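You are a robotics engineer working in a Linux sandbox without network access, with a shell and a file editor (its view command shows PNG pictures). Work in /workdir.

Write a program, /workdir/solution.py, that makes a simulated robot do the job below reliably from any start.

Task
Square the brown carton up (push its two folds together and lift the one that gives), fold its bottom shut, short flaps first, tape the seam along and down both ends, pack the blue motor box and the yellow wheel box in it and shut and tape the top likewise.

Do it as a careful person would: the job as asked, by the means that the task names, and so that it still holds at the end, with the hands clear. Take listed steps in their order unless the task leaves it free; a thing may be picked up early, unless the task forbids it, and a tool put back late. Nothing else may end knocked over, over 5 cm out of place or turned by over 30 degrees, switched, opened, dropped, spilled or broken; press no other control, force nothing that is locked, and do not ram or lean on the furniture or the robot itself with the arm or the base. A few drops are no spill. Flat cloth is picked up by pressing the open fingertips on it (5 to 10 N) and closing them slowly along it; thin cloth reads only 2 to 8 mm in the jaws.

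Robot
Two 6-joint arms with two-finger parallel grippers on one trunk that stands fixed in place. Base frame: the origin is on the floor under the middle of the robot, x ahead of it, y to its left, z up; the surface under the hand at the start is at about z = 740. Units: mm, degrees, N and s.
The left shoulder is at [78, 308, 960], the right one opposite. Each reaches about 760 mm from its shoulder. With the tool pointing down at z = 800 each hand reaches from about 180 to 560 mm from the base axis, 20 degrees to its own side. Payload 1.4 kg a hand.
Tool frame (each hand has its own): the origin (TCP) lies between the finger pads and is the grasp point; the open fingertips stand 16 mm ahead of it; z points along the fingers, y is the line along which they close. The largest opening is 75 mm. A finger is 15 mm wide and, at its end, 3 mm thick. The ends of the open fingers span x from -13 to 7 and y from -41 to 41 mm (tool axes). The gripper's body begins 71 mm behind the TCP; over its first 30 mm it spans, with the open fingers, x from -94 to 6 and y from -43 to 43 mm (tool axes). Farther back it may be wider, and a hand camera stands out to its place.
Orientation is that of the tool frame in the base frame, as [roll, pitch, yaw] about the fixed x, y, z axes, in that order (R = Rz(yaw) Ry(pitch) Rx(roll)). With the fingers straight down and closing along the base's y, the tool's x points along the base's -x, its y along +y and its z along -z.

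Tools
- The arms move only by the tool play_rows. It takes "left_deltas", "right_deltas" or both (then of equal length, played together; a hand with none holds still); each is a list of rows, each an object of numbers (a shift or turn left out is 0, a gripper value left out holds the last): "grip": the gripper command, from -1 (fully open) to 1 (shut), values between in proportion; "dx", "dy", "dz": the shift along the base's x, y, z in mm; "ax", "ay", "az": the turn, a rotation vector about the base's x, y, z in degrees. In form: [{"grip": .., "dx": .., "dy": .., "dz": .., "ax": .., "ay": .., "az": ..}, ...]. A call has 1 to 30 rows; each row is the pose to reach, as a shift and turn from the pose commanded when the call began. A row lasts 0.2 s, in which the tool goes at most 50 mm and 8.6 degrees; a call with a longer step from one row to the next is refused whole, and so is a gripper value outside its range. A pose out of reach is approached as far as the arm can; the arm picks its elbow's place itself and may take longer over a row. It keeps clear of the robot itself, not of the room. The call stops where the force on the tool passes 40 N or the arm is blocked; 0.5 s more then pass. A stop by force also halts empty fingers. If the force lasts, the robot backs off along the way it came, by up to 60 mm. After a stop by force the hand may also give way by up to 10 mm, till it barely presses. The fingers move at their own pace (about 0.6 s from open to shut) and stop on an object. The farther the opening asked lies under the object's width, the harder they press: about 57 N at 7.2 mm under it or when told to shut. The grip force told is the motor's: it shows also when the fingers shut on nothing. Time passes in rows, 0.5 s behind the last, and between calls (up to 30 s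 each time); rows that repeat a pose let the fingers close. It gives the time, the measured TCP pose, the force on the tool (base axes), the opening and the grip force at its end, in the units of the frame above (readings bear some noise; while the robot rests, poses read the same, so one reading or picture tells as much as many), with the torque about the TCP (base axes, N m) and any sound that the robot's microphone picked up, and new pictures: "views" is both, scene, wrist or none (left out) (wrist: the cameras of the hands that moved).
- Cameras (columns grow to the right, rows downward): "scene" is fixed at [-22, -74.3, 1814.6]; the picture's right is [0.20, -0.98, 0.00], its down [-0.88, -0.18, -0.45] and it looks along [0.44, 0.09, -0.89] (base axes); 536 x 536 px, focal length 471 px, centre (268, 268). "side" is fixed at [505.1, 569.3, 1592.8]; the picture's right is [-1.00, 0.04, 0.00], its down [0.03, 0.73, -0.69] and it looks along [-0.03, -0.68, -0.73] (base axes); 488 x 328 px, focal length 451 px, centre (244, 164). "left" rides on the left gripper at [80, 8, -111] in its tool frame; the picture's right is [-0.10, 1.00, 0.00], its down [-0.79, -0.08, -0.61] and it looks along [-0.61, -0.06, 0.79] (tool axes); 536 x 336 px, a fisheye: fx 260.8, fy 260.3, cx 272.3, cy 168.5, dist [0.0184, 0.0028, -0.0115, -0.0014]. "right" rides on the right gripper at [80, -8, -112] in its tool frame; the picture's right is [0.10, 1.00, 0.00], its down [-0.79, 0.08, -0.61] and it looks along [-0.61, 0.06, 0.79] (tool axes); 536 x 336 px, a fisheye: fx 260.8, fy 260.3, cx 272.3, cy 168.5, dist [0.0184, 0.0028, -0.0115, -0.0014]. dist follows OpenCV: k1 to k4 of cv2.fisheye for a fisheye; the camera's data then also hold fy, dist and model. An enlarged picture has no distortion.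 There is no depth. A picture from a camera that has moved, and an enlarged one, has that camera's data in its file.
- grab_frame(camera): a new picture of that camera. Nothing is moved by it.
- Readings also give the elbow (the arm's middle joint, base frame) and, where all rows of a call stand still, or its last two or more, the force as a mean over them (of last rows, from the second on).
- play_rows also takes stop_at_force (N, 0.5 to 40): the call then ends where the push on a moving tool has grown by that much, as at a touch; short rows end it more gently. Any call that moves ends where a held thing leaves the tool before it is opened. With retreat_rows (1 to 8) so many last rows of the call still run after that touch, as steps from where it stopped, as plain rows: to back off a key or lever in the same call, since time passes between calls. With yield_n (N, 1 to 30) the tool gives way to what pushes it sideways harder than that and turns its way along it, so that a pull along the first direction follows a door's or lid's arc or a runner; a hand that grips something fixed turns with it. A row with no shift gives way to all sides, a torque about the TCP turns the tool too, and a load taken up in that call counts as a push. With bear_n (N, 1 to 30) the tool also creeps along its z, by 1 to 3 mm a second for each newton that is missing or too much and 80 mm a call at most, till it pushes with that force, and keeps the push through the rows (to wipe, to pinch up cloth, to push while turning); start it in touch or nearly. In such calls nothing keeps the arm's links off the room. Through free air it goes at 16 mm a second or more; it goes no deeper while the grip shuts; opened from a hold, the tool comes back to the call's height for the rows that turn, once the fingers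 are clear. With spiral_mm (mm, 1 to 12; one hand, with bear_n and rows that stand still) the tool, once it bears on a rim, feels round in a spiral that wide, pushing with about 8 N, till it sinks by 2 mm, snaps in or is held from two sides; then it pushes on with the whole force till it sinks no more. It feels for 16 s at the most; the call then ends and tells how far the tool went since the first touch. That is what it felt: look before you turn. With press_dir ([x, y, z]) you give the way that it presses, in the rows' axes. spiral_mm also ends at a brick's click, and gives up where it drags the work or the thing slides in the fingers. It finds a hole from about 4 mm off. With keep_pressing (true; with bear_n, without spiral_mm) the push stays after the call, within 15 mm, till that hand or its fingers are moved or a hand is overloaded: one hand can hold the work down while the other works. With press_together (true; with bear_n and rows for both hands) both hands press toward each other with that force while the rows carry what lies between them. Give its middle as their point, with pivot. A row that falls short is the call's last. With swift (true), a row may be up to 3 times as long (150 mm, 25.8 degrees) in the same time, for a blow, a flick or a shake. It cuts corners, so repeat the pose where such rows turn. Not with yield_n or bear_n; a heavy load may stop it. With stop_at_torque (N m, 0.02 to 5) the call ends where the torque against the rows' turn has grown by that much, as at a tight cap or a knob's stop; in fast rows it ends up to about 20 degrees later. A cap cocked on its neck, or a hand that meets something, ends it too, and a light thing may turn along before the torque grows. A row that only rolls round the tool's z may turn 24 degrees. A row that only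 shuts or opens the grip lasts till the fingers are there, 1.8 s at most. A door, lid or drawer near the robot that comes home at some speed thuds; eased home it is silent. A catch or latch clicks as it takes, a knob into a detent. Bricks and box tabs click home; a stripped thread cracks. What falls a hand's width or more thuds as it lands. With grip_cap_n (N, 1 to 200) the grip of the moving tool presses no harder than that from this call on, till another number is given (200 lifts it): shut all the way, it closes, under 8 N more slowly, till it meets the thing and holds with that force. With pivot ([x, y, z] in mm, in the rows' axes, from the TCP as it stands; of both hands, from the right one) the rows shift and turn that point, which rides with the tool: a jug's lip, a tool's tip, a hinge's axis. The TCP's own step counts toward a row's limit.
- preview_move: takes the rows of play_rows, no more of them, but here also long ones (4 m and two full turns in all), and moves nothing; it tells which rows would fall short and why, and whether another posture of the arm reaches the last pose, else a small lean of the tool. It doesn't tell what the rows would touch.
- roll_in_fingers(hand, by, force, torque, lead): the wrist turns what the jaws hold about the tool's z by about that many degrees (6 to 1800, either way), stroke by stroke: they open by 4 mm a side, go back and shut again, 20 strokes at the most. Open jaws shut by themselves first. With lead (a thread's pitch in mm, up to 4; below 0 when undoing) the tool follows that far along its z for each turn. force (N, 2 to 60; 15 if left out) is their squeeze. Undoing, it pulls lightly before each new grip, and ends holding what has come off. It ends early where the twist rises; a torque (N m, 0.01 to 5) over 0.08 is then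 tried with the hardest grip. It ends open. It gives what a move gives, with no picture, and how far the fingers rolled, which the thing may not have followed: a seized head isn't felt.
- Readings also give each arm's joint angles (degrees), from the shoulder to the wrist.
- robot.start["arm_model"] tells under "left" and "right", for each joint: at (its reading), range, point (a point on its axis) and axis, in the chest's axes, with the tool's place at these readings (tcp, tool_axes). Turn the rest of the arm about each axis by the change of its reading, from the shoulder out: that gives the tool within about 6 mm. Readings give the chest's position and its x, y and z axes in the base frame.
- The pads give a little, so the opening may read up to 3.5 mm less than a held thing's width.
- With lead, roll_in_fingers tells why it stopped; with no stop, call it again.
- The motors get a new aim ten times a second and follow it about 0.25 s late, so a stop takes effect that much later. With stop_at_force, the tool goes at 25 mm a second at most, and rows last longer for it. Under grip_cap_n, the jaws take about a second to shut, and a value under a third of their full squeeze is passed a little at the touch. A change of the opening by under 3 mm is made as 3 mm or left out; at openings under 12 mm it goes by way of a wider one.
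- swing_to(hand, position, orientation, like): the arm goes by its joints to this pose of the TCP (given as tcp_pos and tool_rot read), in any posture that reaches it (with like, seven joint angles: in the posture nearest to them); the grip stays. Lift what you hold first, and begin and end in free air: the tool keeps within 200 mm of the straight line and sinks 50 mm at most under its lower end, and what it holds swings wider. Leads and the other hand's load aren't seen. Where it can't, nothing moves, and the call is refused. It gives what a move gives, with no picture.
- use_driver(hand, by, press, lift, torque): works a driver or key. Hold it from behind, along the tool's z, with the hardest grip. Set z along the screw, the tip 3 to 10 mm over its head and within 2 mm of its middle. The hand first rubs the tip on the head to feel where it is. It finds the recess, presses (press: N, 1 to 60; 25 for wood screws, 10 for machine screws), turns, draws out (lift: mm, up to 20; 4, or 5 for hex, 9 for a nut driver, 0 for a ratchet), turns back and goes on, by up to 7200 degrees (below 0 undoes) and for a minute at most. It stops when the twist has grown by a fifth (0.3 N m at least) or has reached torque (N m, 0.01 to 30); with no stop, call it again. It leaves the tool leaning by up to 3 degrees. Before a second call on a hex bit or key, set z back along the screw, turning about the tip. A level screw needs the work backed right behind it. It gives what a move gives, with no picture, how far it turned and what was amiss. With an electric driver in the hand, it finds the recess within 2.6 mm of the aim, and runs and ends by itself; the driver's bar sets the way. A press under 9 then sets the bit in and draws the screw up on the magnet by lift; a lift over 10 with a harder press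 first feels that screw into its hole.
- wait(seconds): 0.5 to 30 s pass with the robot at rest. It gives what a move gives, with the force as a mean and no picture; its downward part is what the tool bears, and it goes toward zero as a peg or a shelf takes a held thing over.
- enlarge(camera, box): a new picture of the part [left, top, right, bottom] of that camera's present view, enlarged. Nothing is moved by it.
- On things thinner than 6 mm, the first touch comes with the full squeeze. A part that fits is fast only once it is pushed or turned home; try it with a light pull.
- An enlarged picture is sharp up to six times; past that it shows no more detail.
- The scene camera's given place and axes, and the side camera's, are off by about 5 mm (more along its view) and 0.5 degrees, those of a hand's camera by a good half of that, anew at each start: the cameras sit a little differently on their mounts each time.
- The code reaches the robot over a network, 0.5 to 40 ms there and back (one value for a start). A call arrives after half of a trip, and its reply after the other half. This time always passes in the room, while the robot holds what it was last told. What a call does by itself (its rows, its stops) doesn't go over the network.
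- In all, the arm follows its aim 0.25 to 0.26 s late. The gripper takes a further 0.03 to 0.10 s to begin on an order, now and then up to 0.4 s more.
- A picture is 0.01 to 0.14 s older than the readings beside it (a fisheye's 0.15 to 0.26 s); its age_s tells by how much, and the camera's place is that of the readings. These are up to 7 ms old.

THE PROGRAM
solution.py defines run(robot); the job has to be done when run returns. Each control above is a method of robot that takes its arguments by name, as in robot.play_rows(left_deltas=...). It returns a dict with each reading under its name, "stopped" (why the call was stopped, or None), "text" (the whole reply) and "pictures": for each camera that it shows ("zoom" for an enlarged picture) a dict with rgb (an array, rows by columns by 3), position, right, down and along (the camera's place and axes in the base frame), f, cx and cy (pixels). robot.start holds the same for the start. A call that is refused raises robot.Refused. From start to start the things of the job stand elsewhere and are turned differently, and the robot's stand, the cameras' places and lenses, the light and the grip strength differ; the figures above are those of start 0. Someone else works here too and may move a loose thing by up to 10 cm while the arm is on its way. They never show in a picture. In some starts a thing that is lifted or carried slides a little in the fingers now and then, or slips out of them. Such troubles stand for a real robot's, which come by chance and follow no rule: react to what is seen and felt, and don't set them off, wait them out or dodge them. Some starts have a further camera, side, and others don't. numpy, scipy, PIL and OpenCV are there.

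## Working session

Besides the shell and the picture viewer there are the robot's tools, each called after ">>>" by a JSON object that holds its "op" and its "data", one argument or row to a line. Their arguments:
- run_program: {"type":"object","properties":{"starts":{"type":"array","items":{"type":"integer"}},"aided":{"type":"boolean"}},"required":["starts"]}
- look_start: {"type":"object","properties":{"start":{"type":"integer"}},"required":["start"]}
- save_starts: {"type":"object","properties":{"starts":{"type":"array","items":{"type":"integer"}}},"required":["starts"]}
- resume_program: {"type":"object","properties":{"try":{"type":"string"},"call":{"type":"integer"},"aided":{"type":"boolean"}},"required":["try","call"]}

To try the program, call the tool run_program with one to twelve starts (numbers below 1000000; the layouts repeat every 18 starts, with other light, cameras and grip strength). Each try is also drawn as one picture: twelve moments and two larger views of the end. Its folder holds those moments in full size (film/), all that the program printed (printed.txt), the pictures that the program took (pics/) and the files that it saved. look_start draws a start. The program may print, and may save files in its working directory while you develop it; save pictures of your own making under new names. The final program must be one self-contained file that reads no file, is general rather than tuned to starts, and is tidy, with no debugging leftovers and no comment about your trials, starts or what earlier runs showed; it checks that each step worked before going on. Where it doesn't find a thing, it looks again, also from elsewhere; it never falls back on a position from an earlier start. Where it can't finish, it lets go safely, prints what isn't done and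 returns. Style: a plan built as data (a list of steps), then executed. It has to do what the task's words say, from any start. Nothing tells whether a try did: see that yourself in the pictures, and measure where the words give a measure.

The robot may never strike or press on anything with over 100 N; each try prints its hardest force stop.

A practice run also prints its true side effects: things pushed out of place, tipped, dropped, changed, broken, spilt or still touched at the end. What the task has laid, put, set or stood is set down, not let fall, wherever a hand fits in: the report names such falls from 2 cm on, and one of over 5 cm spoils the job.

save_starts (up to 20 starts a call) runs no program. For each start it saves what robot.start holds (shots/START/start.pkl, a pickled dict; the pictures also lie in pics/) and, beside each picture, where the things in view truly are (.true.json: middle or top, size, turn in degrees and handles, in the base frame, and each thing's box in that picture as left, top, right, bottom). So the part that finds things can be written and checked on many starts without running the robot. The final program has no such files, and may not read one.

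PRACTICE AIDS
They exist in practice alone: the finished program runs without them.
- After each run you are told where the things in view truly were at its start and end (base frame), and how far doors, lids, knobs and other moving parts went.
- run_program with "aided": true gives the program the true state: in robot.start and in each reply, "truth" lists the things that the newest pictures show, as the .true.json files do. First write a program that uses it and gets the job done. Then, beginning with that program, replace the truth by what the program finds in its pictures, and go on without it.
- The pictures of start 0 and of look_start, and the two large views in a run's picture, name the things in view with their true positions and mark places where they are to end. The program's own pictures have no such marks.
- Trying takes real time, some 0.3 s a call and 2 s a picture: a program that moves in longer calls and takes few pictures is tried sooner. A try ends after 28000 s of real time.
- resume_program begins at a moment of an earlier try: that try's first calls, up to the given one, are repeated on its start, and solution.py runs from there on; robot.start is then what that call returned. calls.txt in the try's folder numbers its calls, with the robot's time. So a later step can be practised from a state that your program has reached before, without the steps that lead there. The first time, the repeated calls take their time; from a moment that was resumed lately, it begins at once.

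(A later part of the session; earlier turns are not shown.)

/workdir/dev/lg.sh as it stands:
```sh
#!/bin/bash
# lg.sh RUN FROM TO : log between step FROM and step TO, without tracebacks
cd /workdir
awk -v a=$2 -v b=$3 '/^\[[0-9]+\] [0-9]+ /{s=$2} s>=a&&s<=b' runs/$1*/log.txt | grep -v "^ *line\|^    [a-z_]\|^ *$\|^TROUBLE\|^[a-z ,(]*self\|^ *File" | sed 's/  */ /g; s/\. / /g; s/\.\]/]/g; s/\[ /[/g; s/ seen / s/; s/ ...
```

```bash
cd /workdir; cat src/40_hands.py src/30_plan.py; grep -n "def " src/60_strokes.py src/65_places.py
```

```text
# -------------------------------------------------------------------------------------------- hands

class Trouble(Exception):
    """A step did not go as it should."""


class Hands:
    """Plays joint paths as rows, and keeps the readings and the commanded poses. These two are the motors'
    own; the methods take and give true angles and places."""

    def __init__(self, robot):
        self.robot = robot
        self.read = dict(robot.start)
        self.told = {hand: self.reading(hand) for hand in SIDE}
        self.adrift = False                                # whether a pose out of reach has blurred what is told
        self.heard = ''
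        OFFSETS.update({hand: np.zeros(6) for hand in SIDE})

    def reading(self, hand):
        return (np.array(self.read[hand + '_tcp_pos'], float),
                Rotation.from_euler('xyz', self.read[hand + '_tool_rot'], degrees=True).as_matrix())

    def angles(self, hand):
        """Where the joints are."""
        return joints(hand, *self.reading(hand))[0] + OFFSETS[hand]

    def q(self, hand):
        """Where the joints are told to be."""
        return joints(hand, *self.told[hand])[0] + OFFSETS[hand]

    def place(self, hand, point):
        links = chain(hand, self.angles(hand))
        return links.tcp + links.R @ point

    def lag(self, hand):
        return self.reading(hand)[0] - self.told[hand][0]

    def width(self, hand):
        return self.read[hand + '_width']

    def note(self, reply):
        self.read.update(reply)
        self.heard += ''.join(line for line in reply['text'].split('\n') if line.startswith('heard'))

    def wait(self, seconds):
        self.note(self.robot.wait(seconds=seconds))

    def send(self, rows, grip=None, **options):
        """Plays lists of tool poses, one pose a row."""
        for first in range(0, len(next(iter(rows.values()))), 30):
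            call = {}
            for hand, poses in rows.items():
                tcp, R = self.told[hand]
                call[hand + '_deltas'] = [
                    dict(zip(('dx', 'dy', 'dz', 'ax', 'ay', 'az'), map(float, [*(p - tcp), *turn_between(R, Q)])),
                         **({} if grip is None else {'grip': float(grip)})) for p, Q in poses[first:first + 30]]
            reply = self.robot.play_rows(**call, **options)
            self.note(reply)
            if reply['stopped'] or 'out of reach' in reply['text']:
                print('   STOP', reply['stopped'], [l[:200] for l in reply['text'].split('\n') if 'reach' in l or 'measured' in l])  #dev
                self.adrift = 'measured one' not in reply['text']
                self.told.update({hand: self.reading(hand) for hand in (rows if self.adrift else SIDE)})
                raise Trouble(reply['stopped'] or 'a pose was out of reach')
            for hand, poses in rows.items():
                self.told[hand] = poses[first:first + 30][-1]

    def follow(self, paths, pace=10, rest=0):
        """Moves the hands in step through lists of joint angles, by at most pace mm a row."""
        goals = {hand: chain(hand, np.clip(np.reshape(path, (-1, 6)) - OFFSETS[hand], LOWEST + 0.5, HIGHEST - 0.5))
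                 for hand, path in paths.items()}
        rows = {hand: [self.told[hand]] for hand in paths}
        for k in range(len(next(iter(goals.values())).tcp)):
            legs = {hand: (*rows[hand][-1], goal.tcp[k] - rows[hand][-1][0],
                           turn_between(rows[hand][-1][1], goal.R[k])) for hand, goal in goals.items()}
            count = math.ceil(max(max(size(shift) / pace, size(twist) / min(7, 2 + pace / 4), 1e-3)
                                  for _, _, shift, twist in legs.values()))
            for hand, (p, R, shift, twist) in legs.items():
                rows[hand] += [(p + shift * i / count, turn(twist * i / count) @ R) for i in range(1, count + 1)]
        self.send({hand: poses[1:] + poses[-1:] * rest for hand, poses in rows.items()})

    def settle(self):
        """In free air the hands are where they are told to be."""
        if self.adrift:
            self.wait(1)
            self.told, self.adrift = {hand: self.reading(hand) for hand in SIDE}, False

    def relax(self, hands):
        """Takes the push off hands, where they are."""
        self.follow({hand: self.angles(hand) for hand in hands}, 20, rest=1)

    def jaws(self, hands, width, **options):
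        self.send({hand: [self.told[hand]] * 4 for hand in hands}, 1 - 2 * width / WIDEST, **options)


# ---------------------------------------------------------------------------------- motion planning

# One station of a stroke: where the working point of the hand is, the tool's usual orientation there,
# the force with which it pushes, the jaws' opening, the shape that the work has by then, the share
# of the stroke's freedom to lean that applies there, and how far the leaning tool is spun about its z.
Station = namedtuple('Station', 'at R push width solids loose spin', defaults=(0 * UP, 0.0, (), 1.0, 0.0))
Stroke = namedtuple('Stroke', 'q at point widths margin cost')


def over(value, limit):
    return np.maximum(value - limit, 0) ** 2


def shortfall(margin, wanted):
    return over(wanted, margin) + 12 * over(0, margin)


def aim(hand, stations, room, point=TIP, lean=(0, 0, 0), drift=1.0, loath=0.002, load=(), weight=None, rounds=10):
    """Joint commands for a stroke. The tool may depart from its usual orientation by up to lean about
    its own axes, so as to keep within the joints' ranges and clear of the room; drift is how much
    that departure may change along the stroke. Weight is (tool point, N) of what the hand carries."""
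    at, usual, push = (np.array([station[k] for station in stations], float) for k in range(3))
    along = np.linspace(-1, 1, len(stations))[:, None] * drift
    lean = vec(*lean) * vec(*(station.loose for station in stations))[:, None]
    spin = vec(*(station.spin for station in stations))[:, None]

    def rate(choice):
        away = choice[:, None, :3] + choice[:, None, 3:] * along
        tilt = away[..., :2] / np.maximum(size(away[..., :2]), 1)[..., None]
        away = np.concatenate([tilt, np.clip(away[..., 2:], -1, 1)], -1) * lean
        R = usual @ turn(away * FLAT) @ turn((away + spin) * UP)
        q, stretch = joints(hand, at - R @ point, R)
        links = chain(hand, q)
        told = q + give(links, at, push)
        if weight:
            told = told + give(links, links.tcp + links.R @ weight[0], UP * weight[1])
        free = np.min([slack(hand, q), slack(hand, told), 0.6 * stretch, huddle(links)], 0)
        far, near = [], []
        for k, station in enumerate(stations):
            centres, radii = hull(Chain(*(part[:, k] for part in links)), station.width, load)
            above = centres[..., 2] - radii - TABLE + 24 * (radii < 11)
            far.append(np.minimum(distance(centres, room) - radii, above + 8).min(-1))
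            near.append((distance(centres, station.solids) - radii).min(-1))
        far, near = np.stack(far, 1), np.stack(near, 1)
        cost = (shortfall(free, 12) + 0.5 * shortfall(0.6 * stretch, 12) + shortfall(far / 2, 12)
                + shortfall(near, 12) + loath * dot(away * vec(1, 1, 0.4), away)).mean(1) \
            + 0.002 * (np.diff(q, axis=1) ** 2).sum((1, 2))
        return told, np.minimum(free, np.minimum(far, near + 3)).min(1), cost

    choice = np.zeros(6)
    if lean.any():
        choice = search(lambda c: rate(c)[2], choice, vec(0.6, 0.6, 0.5, 0.2, 0.2, 0.15), rounds)
    told, margin, cost = rate(choice[None])
    return Stroke(told[0], at, point, [station.width for station in stations], margin[0], cost[0])


def apart(strokes):
    """The least clearance between the arms while they play their strokes in step."""
    left, right = strokes['left'], strokes['right']
    balls = [hull(chain('left', q), width) for q, width in zip(left.q, left.widths)]
    return min((distance(centres, arm_solids('right', q, width)) - radii).min()
               for (centres, radii), q, width in zip(balls, right.q, right.widths))


def route(hand, start, goal, room, width, load=()):
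    """A curve in joint space through free air, and its least clearance away from its ends."""
    t = np.linspace(0, 1, 31)[:, None]
    wanted = np.minimum(45, 8 + 300 * np.minimum(t, 1 - t))[:, 0]

    def rate(bulge):
        q = start + (goal - start) * t + 3 * t * (1 - t) * ((1 - t) * bulge[:, None, :6] + t * bulge[:, None, 6:])
        centres, radii = hull(chain(hand, q), width, load)
        clear = (np.minimum(distance(centres, room), centres[..., 2] - TABLE) - radii).min(-1)
        travel = size(np.diff(centres[:, :, 0], axis=1)).sum(1)
        cost = (shortfall(clear, wanted) + 10 * shortfall(slack(hand, q), 6)).mean(1) \
            + 0.01 * travel + 0.001 * dot(bulge, bulge)
        return q, clear, cost

    bulge = np.zeros(12)
    if (rate(bulge[None])[1][0] < 0.8 * wanted).any():
        raised = [np.tile(vec(0, -25, 5, 0, 0, 0) * k, 2) for k in range(3)]
        bulge = search(lambda b: rate(b)[2], raised, 20, rounds=9, crowd=70, shrink=0.78)
    q, clear, _ = rate(bulge[None])
    return q[0], clear[0, 3:-3].min()


def framing(links, points):
    """How many degrees points lie, on the mean, outside the band of a hand's picture that its fingers leave free."""
    x, y, z = np.moveaxis((points - links.tcp[:, None]) @ links.R - EYE, -1, 0)
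    return np.sqrt(over(np.abs(atan2(y, np.hypot(x, z))), 48) + over(np.abs(atan2(-x, z) - 16), 14)).mean(-1)


def clearance(hand, q, room):
    centres, radii = hull(chain(hand, q), WIDEST)
    return (np.minimum(distance(centres, room), centres[..., 2] - TABLE) - radii).min(-1)


def viewpoint(hand, usual, room, points, facing=UP, stay=0.02):
    """A posture near the usual one from which a hand's camera sees some points of a surface."""
    def cost(q):
        links = chain(hand, q)
        eye = links.tcp + links.R @ EYE
        way, sights = eye - points.mean(0), np.linspace(eye[:, None], points[None, :8], 12)
        return 3 * framing(links, points) + shortfall(clearance(hand, q, room) / 3, 18) + shortfall(slack(hand, q), 10) \
            + 300 * over(0.5, dot(unit(way), facing)) + 0.002 * over(260, size(way)) \
            + 3 * np.maximum(10 - distance(sights, TRUNK).min(0), 0).mean(-1) \
            + stay * size(links.tcp - chain(hand, usual).tcp) + 0.06 * size(q - usual)

    return search(cost, usual, vec(25, 20, 20, 30, 30, 60), rounds=14, crowd=150, shrink=0.8)


def varied_views(hand, start, room, board, count):
    """Postures, as unlike each other as can be, from which a hand's camera sees the leaflet."""
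    q = np.random.default_rng(count).uniform(vec(-40, -40, 40, -70, 20, -100), vec(90, 70, 160, 78, 160, 100), (80000, 6))
    links = chain(hand, q)
    way = links.tcp + links.R @ EYE - board.spot(*vec(0, 150))
    q = q[(size(way) > 260) & (size(way) < 650) & (dot(unit(way), board.normal) > 0.45) & (links.tcp[:, 2] < 1120)
          & (links.R[:, 2, 2] < 0) & (dot(links.R @ vec(-0.28, 0, 0.96), -unit(way)) > 0.7)]
    q = q[np.argsort(framing(chain(hand, q), board.spot(vec(-150, 150, -150, 150), vec(70, 70, 230, 230))))[:1500]]
    q = q[clearance(hand, q, room) > 45][:300]
    chosen, gaps = [], np.full(len(q), np.inf)
    for _ in range(min(count, len(q))):
        chosen.append(q[gaps.argmax()])
        gaps = np.minimum(gaps, size((q - chosen[-1]) * vec(1.5, 1.5, 1, 1, 1, 0.6)))
    tour = [start]
    while chosen:
        tour.append(chosen.pop(np.argmin(size(chosen - tour[-1]))))
    return tour[1:]


src/60_strokes.py:4:def leaning(hand, at, z):
src/60_strokes.py:9:def outward(hand, at):
src/60_strokes.py:13:def square_yaw(at):
src/60_strokes.py:18:def squarely(at, end):
src/60_strokes.py:22:def total(strokes):
src/60_strokes.py:26:def tightest(strokes):
src/60_strokes.py:30:def between(start, goal, least=2):
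src/60_strokes.py:37:def skirting(room, bench, flat, goal):
src/60_strokes.py:41:    def bent(shift):
src/60_strokes.py:45:    def cost(shift):
src/60_strokes.py:52:def grasp_stroke(room, box, grip):
src/60_strokes.py:59:def tug_stroke(room, box, grip):
src/60_strokes.py:72:def nudge_stroke(room, box, hand):
src/60_strokes.py:87:def fetch_strokes(room, box):
src/60_strokes.py:97:def pack_stroke(room, carton, box, grip, first):
src/60_strokes.py:114:def press_stroke(room, hand, poses, spot, rounds):
src/60_strokes.py:124:def slide_strokes(room, bench, flat, goal):
src/60_strokes.py:129:    def options(poses):
src/60_strokes.py:153:def anvil_stroke(room, flat, force=22):
src/60_strokes.py:168:def raise_stroke(room, sleeve, force=22):
src/60_strokes.py:187:def push_stroke(room, hand, poses, wall, offset):
src/60_strokes.py:190:    def station(pose, gap=0, rise=0):
src/60_strokes.py:200:def couple_strokes(room, carton, goal):
src/60_strokes.py:207:def shoved(carton, goal):
src/60_strokes.py:213:def shove_strokes(room, carton, goal):
src/60_strokes.py:219:def pinch_stroke(room, hand, way, force, askew, share, lean):
src/60_strokes.py:224:    def station(pinch, rise, gap, push):
src/60_strokes.py:233:def pinch_strokes(room, way, force, askew=0):
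src/60_strokes.py:237:    def best(hand):
src/60_strokes.py:249:def carry_strokes(room, carton, goal):
src/60_strokes.py:254:def swing_strokes(room, start, end, height, spins, force, askew=0):
src/60_strokes.py:262:def stand_strokes(room, sleeve, goal):
src/60_strokes.py:268:def flip_strokes(room, carton, goal):
src/60_strokes.py:277:def probe_stroke(room, carton, hand):
src/60_strokes.py:283:def flap_strokes(room, carton, goal):
src/60_strokes.py:289:    def station(side, pose, rise, width):
src/60_strokes.py:299:def wing_strokes(room, carton, goal):
src/60_strokes.py:304:    def station(side, shift, flip, pose, rise, width):
src/60_strokes.py:314:def spread_strokes(room, carton):
src/60_strokes.py:318:    def station(side, flip, rise, out, force):
src/60_strokes.py:335:def short_strokes(room, carton):
src/60_strokes.py:360:def long_stroke(room, carton, hand, shift=0):
src/60_strokes.py:374:def hold_stroke(room, carton):
src/60_strokes.py:386:def steady_strokes(room, carton, hold, tape):
src/60_strokes.py:389:    def stations(moves, across, swing, pitch, width):
src/60_strokes.py:414:def tape_stroke(room, carton, hold):
src/60_strokes.py:426:def gun_stroke(room, gun, hold, held=False):
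src/60_strokes.py:433:def drag_stroke(room, gun, goal):
src/60_strokes.py:441:    def stroke(swing, pitch):
src/65_places.py:4:def radius(hand, at):
src/65_places.py:8:def outline(solids):
src/65_places.py:15:def elbow_room(sleeve):
src/65_places.py:20:def work_patches(work, upright):
src/65_places.py:26:def in_the_way(thing, solids, gap=0):
src/65_places.py:30:def cramped(room, bench, spots):
src/65_places.py:36:def work_place(room, bench):
src/65_places.py:47:    def whole_cost(option):
src/65_places.py:59:def packing_place(room, bench, work, hand):
src/65_places.py:65:def place_for(plan, room, bench, work, end):
src/65_places.py:72:def opening_place(room, bench, standing, flat, boxes):
src/65_places.py:91:def gun_place(room, bench, work, gun, hold):
src/65_places.py:108:def packing_grips(room, carton, hand, box, first):
src/65_places.py:115:def best_packing(room, box, options, least=4):
src/65_places.py:123:def free_spots(room, bench):
src/65_places.py:128:def waiting_cost(room, bench, needed, hand, spots):
src/65_places.py:137:def grasps(room, box, hand):
src/65_places.py:146:def hops(room, box, hand, spots, costs, packer):
src/65_places.py:159:def best_hop(room, bench, carton, box, needed, packer, packings):
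```

```bash
cd /workdir; sed -n 215,282p src/60_strokes.py; sed -n 410,450p src/60_strokes.py; sed -n 88,107p src/65_places.py; grep -n "def bulk" -A8 src/50_things.py | head -80
```

```text
    wall, goal = shoved(carton, goal)
    return min(({hand: push_stroke(room, hand, between(carton, goal), wall, 0)} for hand in SIDE), key=total)


def pinch_stroke(room, hand, way, force, askew, share, lean):
    first, last, side = way[0], way[-1], SIDE[hand]
    moves = [(first, 40, 45, 0), (first, 0, 18, 0), (first, 0, 0, 0), *((pinch, 0, 0, force) for pinch in way),
             (last, 0, 0, 0), (last, 0, 20, 0), (last, 30, 50, 0)]

    def station(pinch, rise, gap, push):
        out = side * heading(pinch.yaw)
        return Station(pinch.at + (rise - side * askew) * UP + (HALF_LONG + CARD + 2 + gap) * out,
                       axes(-out, heading(pinch.yaw + 90)), -push * out, spin=-side * share * pinch.spin)

    return aim(hand, [station(*move) for move in moves], room, lean=(lean, lean, 120),
               drift=vec(1, 1, not last.spin), rounds=14)


def pinch_strokes(room, way, force, askew=0):
    """Shut finger tips press on the carton's end walls like an axle, take it along a way and let go. They grip
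    only while they stand nearly square to the walls. Each spins as much of the way's spin as its wrist allows.
    With the left one lower and the right one higher by askew, they also press a lying carton towards square."""
    def best(hand):
        strokes = []
        for lean, share in itertools.product((12, 16), (1, 0.75, 0.45, 0) if way[-1].spin else (1,)):
            stroke = pinch_stroke(room, hand, way, force, askew, share, lean)
            strokes.append(stroke._replace(cost=stroke.cost + 100 * (1 - share) + 12 * (lean - 12)))
            if stroke.margin > 4:
                break
        return min(strokes, key=lambda stroke: stroke.cost)

    return {hand: best(hand) for hand in SIDE}


def carry_strokes(room, carton, goal):
    """Held between two finger tips, the carton slides to its goal."""
    return pinch_strokes(room, [carton.pinch, goal.pinch], 5)


def swing_strokes(room, start, end, height, spins, force, askew=0):
    """Lifted off its middle, the carton tips over its far edge and swings round. The wrists keep pace with it,
    since the finger tips would else brake it and creep along its walls."""
    way = [pinch._replace(at=pinch.at + lift * (height - pinch.at[2]) * UP, spin=spin) for pinch, lift, spin
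           in zip((start, start, start, end, end), (0, 1 / 3, 1, 1, 0), (0, *spins, spins[-1]))]
    return pinch_strokes(room, way, force, askew)


def stand_strokes(room, sleeve, goal):
    """The lying carton swings round so that its bottom end is up."""
    start = sleeve.pinch._replace(at=sleeve.pinch.at - 39 * sleeve.across)
    return swing_strokes(room, start, Pinch(goal.at(0, -8, 175), goal.yaw), 962, (22, 80, 95), 4, 2)


def flip_strokes(room, carton, goal):
    """The carton swings round so that its open top is up: from standing on that, or from lying on a side."""
    if isinstance(carton, Tumbled):
        start, end = Pinch(carton.at(0, 4, 79), carton.yaw), Pinch(goal.at(0, -10, 90), goal.yaw)
        return swing_strokes(room, start, end, 925, (18, 75, 92), 4.5)
    start, end = Pinch(carton.at(0, -15, 97), carton.yaw), Pinch(goal.at(0, 12, 93), goal.yaw)
    return swing_strokes(room, start, end, 930, (15, 100, 175), 4.5)


def probe_stroke(room, carton, hand):
    """Shut finger tips come down over the middle of the carton, to feel whether it is open."""
    spots = [carton.at(40 * SIDE[hand], 0, height) for height in (245, 200, 165)]
    return aim(hand, [Station(at, leaning(hand, at, -UP)) for at in spots], room, lean=(30, 30, 110), drift=0, rounds=5)


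TAPE_CUT = [(124, -50, 180, 5, 322, 0, 12), (124, -50, 180, 5, 336, 0, 12), (124, -50, 180, 0, 330, 0, 12),
            (135, -50, 180, 0, 320, 0, 12), (158, -45, 180, 0, 322, 0, 12), (165, 20, 180, 0, 324, 0, 12)]


def tape_stroke(room, carton, hold):
    """The gun rolls the tape up the far wall, along the seam and down the near wall, and tilts to cut."""
    along, axle = carton.along, -carton.across
    stations = []
    for s, z, surface, force, attitude, pull, radius in TAPE_FAR + TAPE_NEAR + TAPE_CUT:
        normal, head = mix(-along, UP, surface), mix(-UP, along, attitude)
        R = np.column_stack([head, np.cross(axle, head), axle]) @ hold.tool
        stations.append(Station(carton.lid + s * along + z * UP + radius * normal, R,
                                pull * mix(UP, along, surface) - force * normal, GUN_WIDTH))
    return aim('right', stations, room, hold.in_hand(ROLLER), load=hold.load, weight=hold.weight)


def gun_stroke(room, gun, hold, held=False):
    """The right hand comes down on the gun's handle, or rises from it with the gun."""
    R = turn(UP * gun.yaw) @ hold.tool
    return aim('right', [Station(gun.place(hold.grip) + UP * rise, R, width=45) for rise in (70, 12, 0)], room, 0 * UP,
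               weight=hold.weight if held else None)


def drag_stroke(room, gun, goal):
    """The right hand takes the lying gun by the low boss of its roll, with both finger tips at one height,
    and drags it to another place."""
    path = between(gun, goal)
    moves = [(gun, 70, 50), (gun, 18, 50), (gun, -1.5, 50)] + [(pose, 1, BOSS_WIDTH) for pose in path] + [(goal, 70, 50)]
    midway = path[len(path) // 2]
    facing = bearing(MOUNT['right'] - midway.place(HUB)) - midway.yaw

    def stroke(swing, pitch):
        return aim('right', [Station(pose.place(HUB) * FLAT + UP * (BOSS + rise),
                                     axes(-UP, heading(facing + swing + pose.yaw)) @ turn(vec(0, pitch, 0)), width=width)
                             for pose, rise, width in moves], room, vec(1.5 - 0.35 * pitch, 0, 16))

    options = [(stroke(swing, pitch), 0.0003 * swing ** 2 + 0.03 * pitch ** 2)
               for swing in range(-108, 109, 27) for pitch in (0, -8, 8, -15, 15)]
    return min(options, key=lambda option: option[0].cost + option[1])[0]


               for cost, k, sleeve in sorted(options)[:60:4])[2]


def gun_place(room, bench, work, gun, hold):
    """A place near the gun's own at which it lies so that the right hand can pick it up for taping."""
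    options = []
    for hub in lattice(gun.place(HUB), 160, 40):
        for skew in (65, 80, 95, 110):
            yaw = bearing(hub - MOUNT['right']) + skew
            goal = Gun(hub - turn(UP * yaw) @ HUB, yaw)
            way = outline([solid for pose in between(gun, goal) for solid in pose.bulk()])
            cost = 0.0004 * size(hub - gun.place(HUB) * FLAT) ** 2 + 0.002 * (yaw - gun.yaw) ** 2 \
                + 0.05 * over(90, bench.margin(hub)) + 0.1 * over(25, distance(way, room).min()) \
                + 0.02 * over(240, size((outline(goal.bulk()) - work) * FLAT).min()) \
                + 0.01 * over(290, radius('right', goal.place(hold.grip))) + 0.01 * over(radius('right', hub), 430)
            options.append((cost, len(options), goal))
    options = [(cost + gun_stroke(room, goal, hold).cost, k, goal) for cost, k, goal in sorted(options)[:60]]
    return min((cost + drag_stroke(room, gun, goal).cost, k, goal) for cost, k, goal in sorted(options)[:8])[2]


61:    def bulk(self):
62-        lean, height = 2 * HALF_WIDE * cos(self.angle), 2 * HALF_WIDE * sin(self.angle) + 2 * CARD
63-        return [block(self.at(-lean / 2, 0, height / 2), self.yaw,
64-                      2 * (HALF_LONG + CARD) + abs(lean), self.BREADTH, height)]
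65-
66-    solids = bulk
67-
68-
69-class Tumbled(Sleeve):
--
159:    def bulk(self):
160-        height = self.rim + 2 * CARD + FLAP * max(cos(self.long), cos(self.short), 0) - TABLE
161-        return [block(self.centre + UP * (TABLE + height / 2), self.yaw,
162-                      2 * (HALF_LONG + CARD), 2 * (HALF_WIDE + CARD), height)]
163-
164-
165-class Box(namedtuple('Box', 'centre yaw lengths paint'), Placed):
166:    def bulk(self):
167-        return [block(self.at(0, 0, self.lengths[2] / 2), self.yaw, *self.lengths)]
168-
169-
170-BOXES = {'blue motor box': Box(0 * UP, 0, (85.0, 52.0, 48.0), 'blue'),
171-         'yellow wheel box': Box(0 * UP, 0, (75.0, 50.0, 40.0), 'yellow')}
172-
173-
174-class Grip(namedtuple('Grip', 'hand flip pitch offset twist roll', defaults=(0, 0))):
--
249:    def bulk(self):
250-        return [block(self.place(vec(*middle)), self.yaw, *lengths) for middle, lengths in (
251-            ((36, 8.5, -2), (104, 104, 54)), ((-88, -17, -5), (130, 24, 44)), ((115, -35, 0), (80, 56, 56)))]
252-
253-
254-class Board(namedtuple('Board', 'centre yaw'), Placed):
255-    """The leaflet on its stand, given by the middle of its foot."""
256-    LEAN = 30
257-
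--
269:    def bulk(self):
270-        R = axes(mix(UP, self.across, self.LEAN), self.across)
271-        return [Solid(self.at() + R @ vec(30, 0, 152), R, vec(32, 214, 158)),
272-                block(self.at(0, 140, 80), self.yaw, 428, 110, 160)]
273-
274-
275-class Bench(namedtuple('Bench', 'centre yaw board'), Placed):
276-    """The table, whose long axis points to the left, and what stands round it."""
277-    LENGTH, DEPTH = 1200.0, 600.0
--
292:    def bulk(self):
293-        return self.board.bulk() + [block(self.at(*(vec(*low) + high) / 2) - TABLE * UP, self.yaw, *(vec(*high) - low))
294-                                    for low, high in self.AROUND]
295-
296-
```

```bash
cd /workdir; bash dev/lg.sh 085_start125 1 2000 210 | grep -n -A32 "turn the carton" | cut -c1-230 | head -70; cat dev/dv2.py | head -60
```

```text
130:[498] 10 turn the carton over t=1010
131- couple_strokes
132- [517] carton [454 -23] 90 ['bottom', 90, 90, 0] s0.98 h0.92 ERR [0 -1] -0.1 w 88/88 T 1/0/0/- t90
133- [528] pinched |l p[432 116 834] e[-3 7 -10] F[-1 2 -1] w0 |r p[440 -159 842] e[1 -3 -3] F[1 -4 -2] w0 
134- [530] hanging |l p[426 152 922] e[-6 5 -10] F[-2 -1 1] w0 |r p[427 -124 933] e[0 -0 -0] F[2 -1 0] w0 
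135- x7 [468 -5] 89 w 88/88 T 1/1/0/1 t90
136- STOP stopped in row 13 (right hand): the force on the tool passed its limit at 46 N (the readings are from after the stop); the commanded pose is now the measured one ['stopped in row 13 (right hand): the forc
137:Could not turn the carton over: stopped in row 13 (right hand): the force on the tool passed its limit at 46 N (the readings are from after the stop); the commanded pose is now the measured one.
138- [532] now |l p[425 151 860] e[0 0 0] F[5 2 -4] w0 |r p[419 -128 941] e[0 0 0] F[0 -0 6] w0 
139- x8 [470 -6] 88 w 88/88 T 1/2/0/1 t90
140- STOP None ['right hand out of reach, approached as far as the arm can: row 1 (row 1: joint 5 at its end (1 is at the shoulder); short by 14.0 mm and 6.0 degrees)']
141- STOP None ['right hand out of reach, approached as far as the arm can: row 1 (row 1: joint 5 at its end (1 is at the shoulder); short by 21.0 mm and 5.0 degrees)']
142- STOP None ['right hand out of reach, approached as far as the arm can: row 1 (row 1: joint 5 at its end (1 is at the shoulder); short by 12.0 mm and 7.0 degrees)']
143:Could not turn the carton over: a pose was out of reach.
144- [540] now |l p[269 300 1031] e[-0 -0 2] F[2 -0 1] w14 |r p[418 -128 949] e[0 0 0] F[2 1 2] w14 
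145- x9 [469 -6] 88 w 88/88 T 1/2/0/1 t91
146- STOP None ['right hand out of reach, approached as far as the arm can: row 1 (row 1: joint 5 at its end (1 is at the shoulder); short by 14.0 mm and 6.0 degrees)']
147- STOP None ['right hand out of reach, approached as far as the arm can: row 1 (row 1: joint 5 at its end (1 is at the shoulder); short by 10.0 mm and 4.0 degrees)']
148- STOP None ['right hand out of reach, approached as far as the arm can: row 1 (row 1: joint 5 at its end (1 is at the shoulder); short by 12.0 mm and 7.0 degrees)']
149:Could not turn the carton over: a pose was out of reach.
150- [547] now |l p[269 301 1029] e[-0 0 -1] F[0 0 0] w28 |r p[419 -129 954] e[0 0 0] F[4 0 8] w27 
151- x10 [470 -8] 87 w 88/88 T 1/1/0/0 t91
152- STOP None ['right hand out of reach, approached as far as the arm can: row 1 (row 1: joint 5 at its end (1 is at the shoulder); short by 14.0 mm and 6.0 degrees)']
153- STOP None ['right hand out of reach, approached as far as the arm can: row 1 (row 1: joint 5 at its end (1 is at the shoulder); short by 9.0 mm and 4.0 degrees)']
154- STOP None ['right hand out of reach, approached as far as the arm can: row 1 (row 1: joint 5 at its end (1 is at the shoulder); short by 11.0 mm and 6.0 degrees)']
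155:Could not turn the carton over: a pose was out of reach.
156- [554] now |l p[270 300 1028] e[1 0 -1] F[2 0 0] w42 |r p[421 -129 959] e[0 0 0] F[4 0 16] w40 
157- x11 [472 -10] 86 w 88/88 T 1/2/0/0 t91
158- STOP None ['right hand out of reach, approached as far as the arm can: row 1 (row 1: joint 5 at its end (1 is at the shoulder); short by 15.0 mm and 7.0 degrees)']
159- STOP None ['right hand out of reach, approached as far as the arm can: row 1 (row 1: joint 5 at its end (1 is at the shoulder); short by 27.0 mm and 5.0 degrees)']
160- STOP None ['right hand out of reach, approached as far as the arm can: row 1 (row 1: joint 5 at its end (1 is at the shoulder); short by 11.0 mm and 7.0 degrees)']
161:Could not turn the carton over: a pose was out of reach.
162- [561] now |l p[269 300 1029] e[0 -0 -0] F[-0 -0 -0] w56 |r p[420 -130 967] e[0 0 0] F[2 -0 3] w54 
163- x12 [472 -10] 85 w 88/88 T 1/2/0/0 t91
164- STOP None ['right hand out of reach, approached as far as the arm can: row 1 (row 1: joint 5 at its end (1 is at the shoulder); short by 14.0 mm and 7.0 degrees)']
165- STOP None ['right hand out of reach, approached as far as the arm can: row 1 (row 1: joint 5 at its end (1 is at the shoulder); short by 9.0 mm and 4.0 degrees)']
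166- STOP None ['right hand out of reach, approached as far as the arm can: row 1 (row 1: joint 5 at its end (1 is at the shoulder); short by 12.0 mm and 7.0 degrees)']
167:Could not turn the carton over: a pose was out of reach.
168- [567] now |l p[270 301 1030] e[0 0 0] F[-0 -1 1] w70 |r p[421 -130 972] e[0 0 0] F[4 1 8] w67 
169- x13 [472 -11] 85 w 88/88 T 1/2/0/0 t91
170- STOP None ['right hand out of reach, approached as far as the arm can: row 1 (row 1: joint 5 at its end (1 is at the shoulder); short by 14.0 mm and 7.0 degrees)']
171- STOP None ['right hand out of reach, approached as far as the arm can: row 1 (row 1: joint 5 at its end (1 is at the shoulder); short by 8.0 mm and 4.0 degrees)']
172- STOP None ['right hand out of reach, approached as far as the arm can: row 1 (row 1: joint 5 at its end (1 is at the shoulder); short by 11.0 mm and 7.0 degrees)']
173:Could not turn the carton over: a pose was out of reach.
174- [573] now |l p[270 301 1030] e[0 0 0] F[0 -1 -0] w75 |r p[422 -131 975] e[0 0 0] F[5 -1 13] w74 
175- x14 [472 -12] 84 w 88/88 T 1/2/0/0 t91
176- STOP None ['right hand out of reach, approached as far as the arm can: row 1 (row 1: joint 5 at its end (1 is at the shoulder); short by 15.0 mm and 7.0 degrees)']
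177- STOP None ['right hand out of reach, approached as far as the arm can: row 1 (row 1: joint 5 at its end (1 is at the shoulder); short by 10.0 mm and 4.0 degrees)']
178- STOP None ['right hand out of reach, approached as far as the arm can: row 1 (row 1: joint 5 at its end (1 is at the shoulder); short by 12.0 mm and 7.0 degrees)']
179-GAVE UP in 10
import sys,pickle,json,glob,os,time
for _f in sorted(glob.glob('/workdir/src/*.py')): exec(compile(open(_f).read(),_f,'exec'))
from PIL import Image
_s=open('/workdir/dev/dv.py').read(); exec(_s[_s.index('from PIL'):])
exec(open('/workdir/dev/cam.py').read().replace('project(','proj('))
TRUTHS=json.load(open('/workdir/dev/truths.json'))
def truth(i): return TRUTHS[str(i%18)]
def layout(i):
    T=truth(i); ins=T['brown carton inside']; yaw=ins['yaw']%180
    for n,off in (('brown carton',0),('brown carton left wall',-35),('brown carton back wall',170),('brown carton right wall',205)):
        if n in T: c=vec(*T[n]['centre'][:2],0)+heading(yaw)*off; break
    B={7:(740,-3,-87.5),9:(729,0,-90),17:(705,20,-90)}.get(i%18) or (*T['leaflet']['centre'][:2],T['leaflet']['yaw'])
    inward=heading(B[2]+90); board=Board(vec(B[0],B[1],0)-96*inward,B[2]+180); bench=Bench(board.at(0,-100)*FLAT,board.yaw,board)
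    g=T['red tape gun']; gun=Gun(vec(*g['centre'][:2],0),g['yaw'])
    boxes={k:BOXES[k]._replace(centre=vec(*T[k]['centre'][:2],0),yaw=T[k]['yaw']) for k in BOXES}
    return bench,Sleeve(c,yaw,2),gun,boxes

np.set_printoptions(precision=1,suppress=True,linewidth=170)
def screens_of(r):
    S=[corners(TRUNK[0]._replace(half=TRUNK[0].half+12))]+[corners(s) for s in TRUNK[2:]]
    for h in SIDE:
        R=Rotation.from_euler('xyz',r[h+'_tool_rot'],degrees=True).as_matrix()
        S+=arm_parts(h,joints(h,np.array(r[h+'_tcp_pos']),R)[0],r[h+'_width'])
    return S
def shot(i,cam='scene'):
    s=start(i); return Picture(s['pictures'][cam],screens_of(s))
def outl(im,cam,parts,col=(0,255,0)):
    for p in parts: cv2.polylines(im,[cv2.convexHull((np.clip(project(cam,p),-5000,5000)*16).astype(np.int32))],True,col,1,cv2.LINE_AA,4)
    return im
def runpics(d):
    """[(call, path, camera, truth dict, readings)] for pictures of a dev run"""
    L=[json.loads(l) for l in open(d+'/truth.jsonl')]; L=[l for l in L if l[0]>L[0][0] or len(l[1])==1]
    F=[f for f in sorted(glob.glob(d+'/pics/*.png')) if not os.path.basename(f).startswith('000')]
    out=[]
    for l,f in zip(L,F):
        assert l[1][0] in f,(l[:2],f)
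        out.append((l[0],f,l[1][0],{t['name']:t for t in l[2]},{h+k:v for h in SIDE for k,v in zip(('_tcp_pos','_tool_rot','_width'),l[3][h])}))
    return out
def wristpic(f,i,width=75):
    cam=loadpic(f); h='left' if 'left' in f else 'right'; s=start(i); c0=s['pictures'][h]
    M=lambda c:np.column_stack([c['right'],c['down'],c['along']])
    R0=Rotation.from_euler('xyz',s[h+'_tool_rot'],degrees=True).as_matrix()
    R=M(cam)@M(c0).T@R0; tcp=cam['position']-R@(R0.T@(c0['position']-np.array(s[h+'_tcp_pos'])))
    return Picture(cam,arm_parts(h,joints(h,tcp,R)[0],width)),tcp,R
from scipy.optimize import least_squares
def camM(c): return np.column_stack([c['right'],c['down'],c['along']])
def movecam(c,x):
    M=turn(x[3:6])@camM(c); return {**c,'position':c['position']+x[:3],'right':M[:,0],'down':M[:,1],'along':M[:,2]}
def truecam(c,things):
    obs=[]
    for t in things:
        if 'box' not in t or 'size' not in t or 'centre' not in t or t.get('tilt') or 'carton' in t['name']: continue
        P=corners(block(vec(*t['centre']),t['yaw'],*t['size']))
        d=unit(P-c['position'])@c['along']
        if d.min()>0.25: obs.append((P,vec(*t['box']),t['name']))
    def res(x):
        cc=movecam(c,x); r=[]
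        for P,b,n in obs:
            px=project(cc,P)+0.5; r+=list(np.r_[px.min(0),px.max(0)]-b)
        return np.r_[r,x[:3]/20,x[3:]/5]
```

```bash
cd /workdir; for d in runs/085_* runs/084_*; do echo "$(basename $d | sed 's/_start/ /') $(grep -A12 'turn the carton over t=' $d/log.txt | grep -E 'pinched|hanging|sunk|^ x' | head -4 | sed -E 's/^ *\[[0-9]+\] //; s/F\[[^]]*\] w[0-9]+//g; s/w 88.88//' | tr '\n' ' ' | tr -s ' ')"; done; grep -n "joint angles" runs/085_start125/calls.txt | head -2; sed -n '531,533p' runs/085_start125/calls.txt | cut -c1-200; sed -n 1,60p src/20_arm.py
```

```text
085 108 pinched |l p[488. 47. 842.] e[ 3. 5. -3.] |r p[ 440. -223. 840.] e[-0. -4. -4.] hanging |l p[512. 25. 927.] e[ 3. 4. -3.] |r p[ 453. -245. 929.] e[-0. -2. -1.] sunk 36 
085 110 pinched |l p[478. 91. 842.] e[ 2. 5. -3.] |r p[ 452. -184. 841.] e[ 0. -6. -4.] hanging |l p[482. 68. 928.] e[ 1. 4. -2.] |r p[ 443. -207. 931.] e[-0. -5. -7.] sunk 36 
085 111 pinched |l p[428. 17. 843.] e[ 3. 3. -1.] |r p[ 384. -254. 841.] e[ 0. -4. -3.] hanging |l p[389. 96. 929.] e[ 1. 2. -1.] |r p[ 360. -179. 930.] e[ 1. -2. -1.] sunk 36 
085 112 
085 115 pinched |l p[494. 84. 841.] e[ 5. 6. -3.] |r p[ 461. -192. 840.] e[ 1. -6. -4.] hanging |l p[428. 143. 932.] e[3. 4. 1.] |r p[ 420. -136. 929.] e[ 1. -4. -1.] sunk 36 
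085 117 pinched |l p[462. 107. 839.] e[ 2. 5. -5.] |r p[ 439. -167. 841.] e[ 1. -4. -4.] hanging |l p[421. 134. 929.] e[ 2. 3. -2.] |r p[ 410. -143. 928.] e[ 1. -3. -2.] sunk 36 
085 118 pinched |l p[450. 118. 840.] e[ 1. 5. -5.] |r p[ 436. -157. 841.] e[ 2. -3. 1.] hanging |l p[459. 101. 927.] e[ 0. 4. -4.] |r p[ 435. -174. 931.] e[ 3. -2. -1.] sunk 36 
085 119 pinched |l p[470. 112. 841.] e[8. 6. 1.] |r p[ 444. -163. 841.] e[ 3. -4. 1.] hanging |l p[464. 93. 930.] e[1. 4. 0.] |r p[ 439. -183. 931.] e[ 5. -3. -2.] sunk 17.78635650181434 
085 121 pinched |l p[442. 44. 842.] e[ 4. 5. -2.] |r p[ 405. -229. 840.] e[ 0. -4. -4.] hanging |l p[397. 105. 929.] e[ 2. 3. -2.] |r p[ 371. -171. 930.] e[ 1. -3. -0.] sunk 20.20090313732817 
085 122 pinched |l p[476. 76. 840.] e[7. 6. 0.] |r p[ 439. -200. 841.] e[ 4. -5. 0.] hanging |l p[481. 76. 929.] e[ 1. 4. -0.] |r p[ 446. -200. 932.] e[ 6. -6. -1.] sunk 36 
085 125 pinched |l p[432. 116. 834.] e[ -3. 7. -10.] |r p[ 440. -159. 842.] e[ 1. -3. -3.] hanging |l p[426. 152. 922.] e[ -6. 5. -10.] |r p[ 427. -124. 933.] e[ 0. -0. -0.] 
084 100 pinched |l p[460. 112. 840.] e[ 3. 4. -4.] |r p[ 439. -162. 840.] e[ 2. -3. 1.] hanging |l p[461. 100. 930.] e[ 2. 3. -1.] |r p[ 435. -174. 931.] e[ 4. -2. -1.] sunk 36 
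084 101 pinched |l p[420. 111. 840.] e[7. 5. 0.] |r p[ 385. -163. 841.] e[ 4. -3. -1.] hanging |l p[465. 92. 931.] e[ 2. 3. -1.] |r p[ 438. -183. 932.] e[ 5. -4. -2.] 
084 103 pinched |l p[428. 86. 841.] e[ 5. 5. -2.] |r p[ 403. -190. 841.] e[ 2. -6. -3.] hanging |l p[410. 117. 929.] e[ 2. 3. -1.] |r p[ 391. -160. 929.] e[ 1. -4. -2.] sunk 36 
084 104 pinched |l p[474. 89. 839.] e[7. 7. 0.] |r p[ 440. -188. 840.] e[ 2. -4. -1.] hanging |l p[480. 79. 929.] e[-0. 7. -1.] |r p[ 444. -198. 929.] e[ 3. -4. -5.] 
084 105 pinched |l p[485. 86. 841.] e[ 4. 6. -4.] |r p[ 452. -189. 839.] e[ 1. -6. -5.] hanging |l p[483. 76. 929.] e[ 4. 4. -1.] |r p[ 445. -199. 930.] e[ 1. -4. -1.] sunk 36 
084 107 pinched |l p[464. 104. 842.] e[ 4. 6. -3.] |r p[ 446. -171. 841.] e[ 2. -3. -3.] hanging |l p[432. 150. 927.] e[ 2. 3. -5.] |r p[ 428. -126. 928.] e[ 1. -2. -4.] sunk 36 
084 91 pinched |l p[529. 6. 840.] e[ 5. 6. -4.] |r p[ 475. -264. 841.] e[-0. -4. -3.] hanging |l p[546. -30. 929.] e[ 3. 6. -1.] |r p[ 466. -295. 931.] e[-0. -3. 1.] sunk 36 
084 93 pinched |l p[421. 23. 843.] e[ 3. 3. -1.] |r p[ 375. -249. 840.] e[ 0. -5. -4.] hanging |l p[390. 96. 930.] e[2. 2. 0.] |r p[ 361. -180. 930.] e[ 1. -3. -1.] sunk 36 
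084 94 pinched |l p[376. -10. 841.] e[ 3. 4. -3.] |r p[ 299. -275. 841.] e[-0. -2. -2.] hanging |l p[371. 71. 929.] e[ 0. 2. -2.] |r p[ 333. -202. 932.] e[ 3. -2. 2.] 
084 95 pinched |l p[480. 82. 841.] e[ 2. 5. -3.] |r p[ 463. -193. 841.] e[ 2. -5. -4.] hanging |l p[481. 77. 929.] e[ 2. 5. -1.] |r p[ 445. -198. 930.] e[ 1. -3. -1.] sunk 36 
084 96 pinched |l p[506. 7. 840.] e[ 5. 5. -4.] |r p[ 443. -260. 842.] e[-0. -4. -3.] hanging |l p[547. -32. 930.] e[ 4. 4. -0.] |r p[ 466. -295. 929.] e[-1. -2. -1.] sunk 36 
531 1076.6 s enlarge
532 1079.8 s play_rows
533 1079.8 s enlarge
# ---------------------------------------------------------------------------------------- arm model

SIDE = {'left': 1.0, 'right': -1.0}
OTHER = {'left': 'right', 'right': 'left'}
MOUNT = {hand: vec(60, 300 * side, 960) for hand, side in SIDE.items()}
LOWEST, HIGHEST = vec(-148, -88, 22, -88, 2, -118), vec(173, 118, 175, 88, 178, 118)
OFFSETS = {}                                               # true joint angles less the read ones
SHOULDER, UPPER_ARM, FOREARM, CRANK, WRIST = 20.0, 264.0, 252.2, 13.76, 74.0
TOOL = vec(44.5, 0, 166.1)
STIFFNESS = vec(245, 240, 135, 17, 15, 10) * 1000 * D2R    # N mm for each degree
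WIDEST = 75.0
TIP = vec(2, 0, 12)                                        # middle of the shut fingers' end
EYE = vec(80, 0, -111)                                     # the hand's camera
TRUNK = [block(vec(25, 0, 865), 0, 270, 840, 64), block(vec(-55, 0, 1350), 0, 104, 96, 1000)] \
    + [block(mount - UP * 20, 0, 110, 110, 130) for mount in MOUNT.values()]

# The hand as balls (x, y, z, radius) in the tool frame; a finger's y counts from its pad.
FINGER = np.array([(x, y, z, r) for xs, y, z, r in (
    ((2, -8), 3, -6, 5), ((2, -12, -26), 4, -22, 6), ((0, -21, -42), 9, -41, 10),
    ((-5, -30, -55, -78), 15, -61, 15)) for x in xs], float)
PALM = np.array([(x, y, -83, 14) for x in (-7, -32, -57, -81) for y in (-31, 0, 31)] + [
    (-44.5, 0, -112, 31), (-44.5, 0, -140, 32),
    (10, 0, -115, 13), (35, 0, -117, 13), (60, 0, -120, 13), (87, 0, -123, 19)], float)
# The arm as balls: after which joint, how far towards the next one, radius.
LIMBS = ((1, 0.6, 45), (1, 1.0, 52), (2, 0.25, 42), (2, 0.5, 42), (2, 0.75, 42), (2, 1.0, 45),
         (3, 0.5, 42), (4, 0.0, 35), (4, 0.5, 34), (4, 1.0, 36))

Chain = namedtuple('Chain', 'tcp R origins axes')


def chain(hand, q):
    """Tool pose, joint origins and joint axes for joint angles."""
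    side = SIDE[hand]
    q = np.moveaxis(np.asarray(q, float), -1, 0)
    out = heading(-side * q[0])
    across = np.cross(UP, out)
    pitch = q[1] + q[2] + q[3]
    shoulder = MOUNT[hand] + SHOULDER * out
    elbow = shoulder + UPPER_ARM * mix(UP, out, q[1])
    wrist = elbow + FOREARM * mix(UP, out, q[1] + q[2] - CRANK)
    hub = wrist + WRIST * mix(UP, out, pitch)
    under = mix(UP, out, pitch + 90)
    z = mix(mix(UP, out, pitch), across, side * (q[4] - 90))
    x = mix(under, np.cross(z, under), -side * q[5])
    R = np.stack([x, np.cross(z, x), z], -1)
    motor = hub - 72 * under
    return Chain(hub + R @ TOOL, R, np.stack([MOUNT[hand] + 0 * out, shoulder, elbow, wrist, motor, hub], -2),
                 np.stack([-side * UP + 0 * out, across, across, across, -side * under, -side * z], -2))


def joints(hand, tcp, R):
    """Joint angles for a tool pose, and how much farther the arm could stretch."""
    side = SIDE[hand]
    hub = tcp - R @ TOOL - MOUNT[hand]
    out = unit(hub * FLAT)
    x, z = R[..., 0], R[..., 2]
    pitch = atan2(dot(z, out), z[..., 2]) % 360
    ahead = dot(hub, out) - SHOULDER - WRIST * sin(pitch)
    above = hub[..., 2] - WRIST * cos(pitch)
    span = np.hypot(ahead, above)
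```

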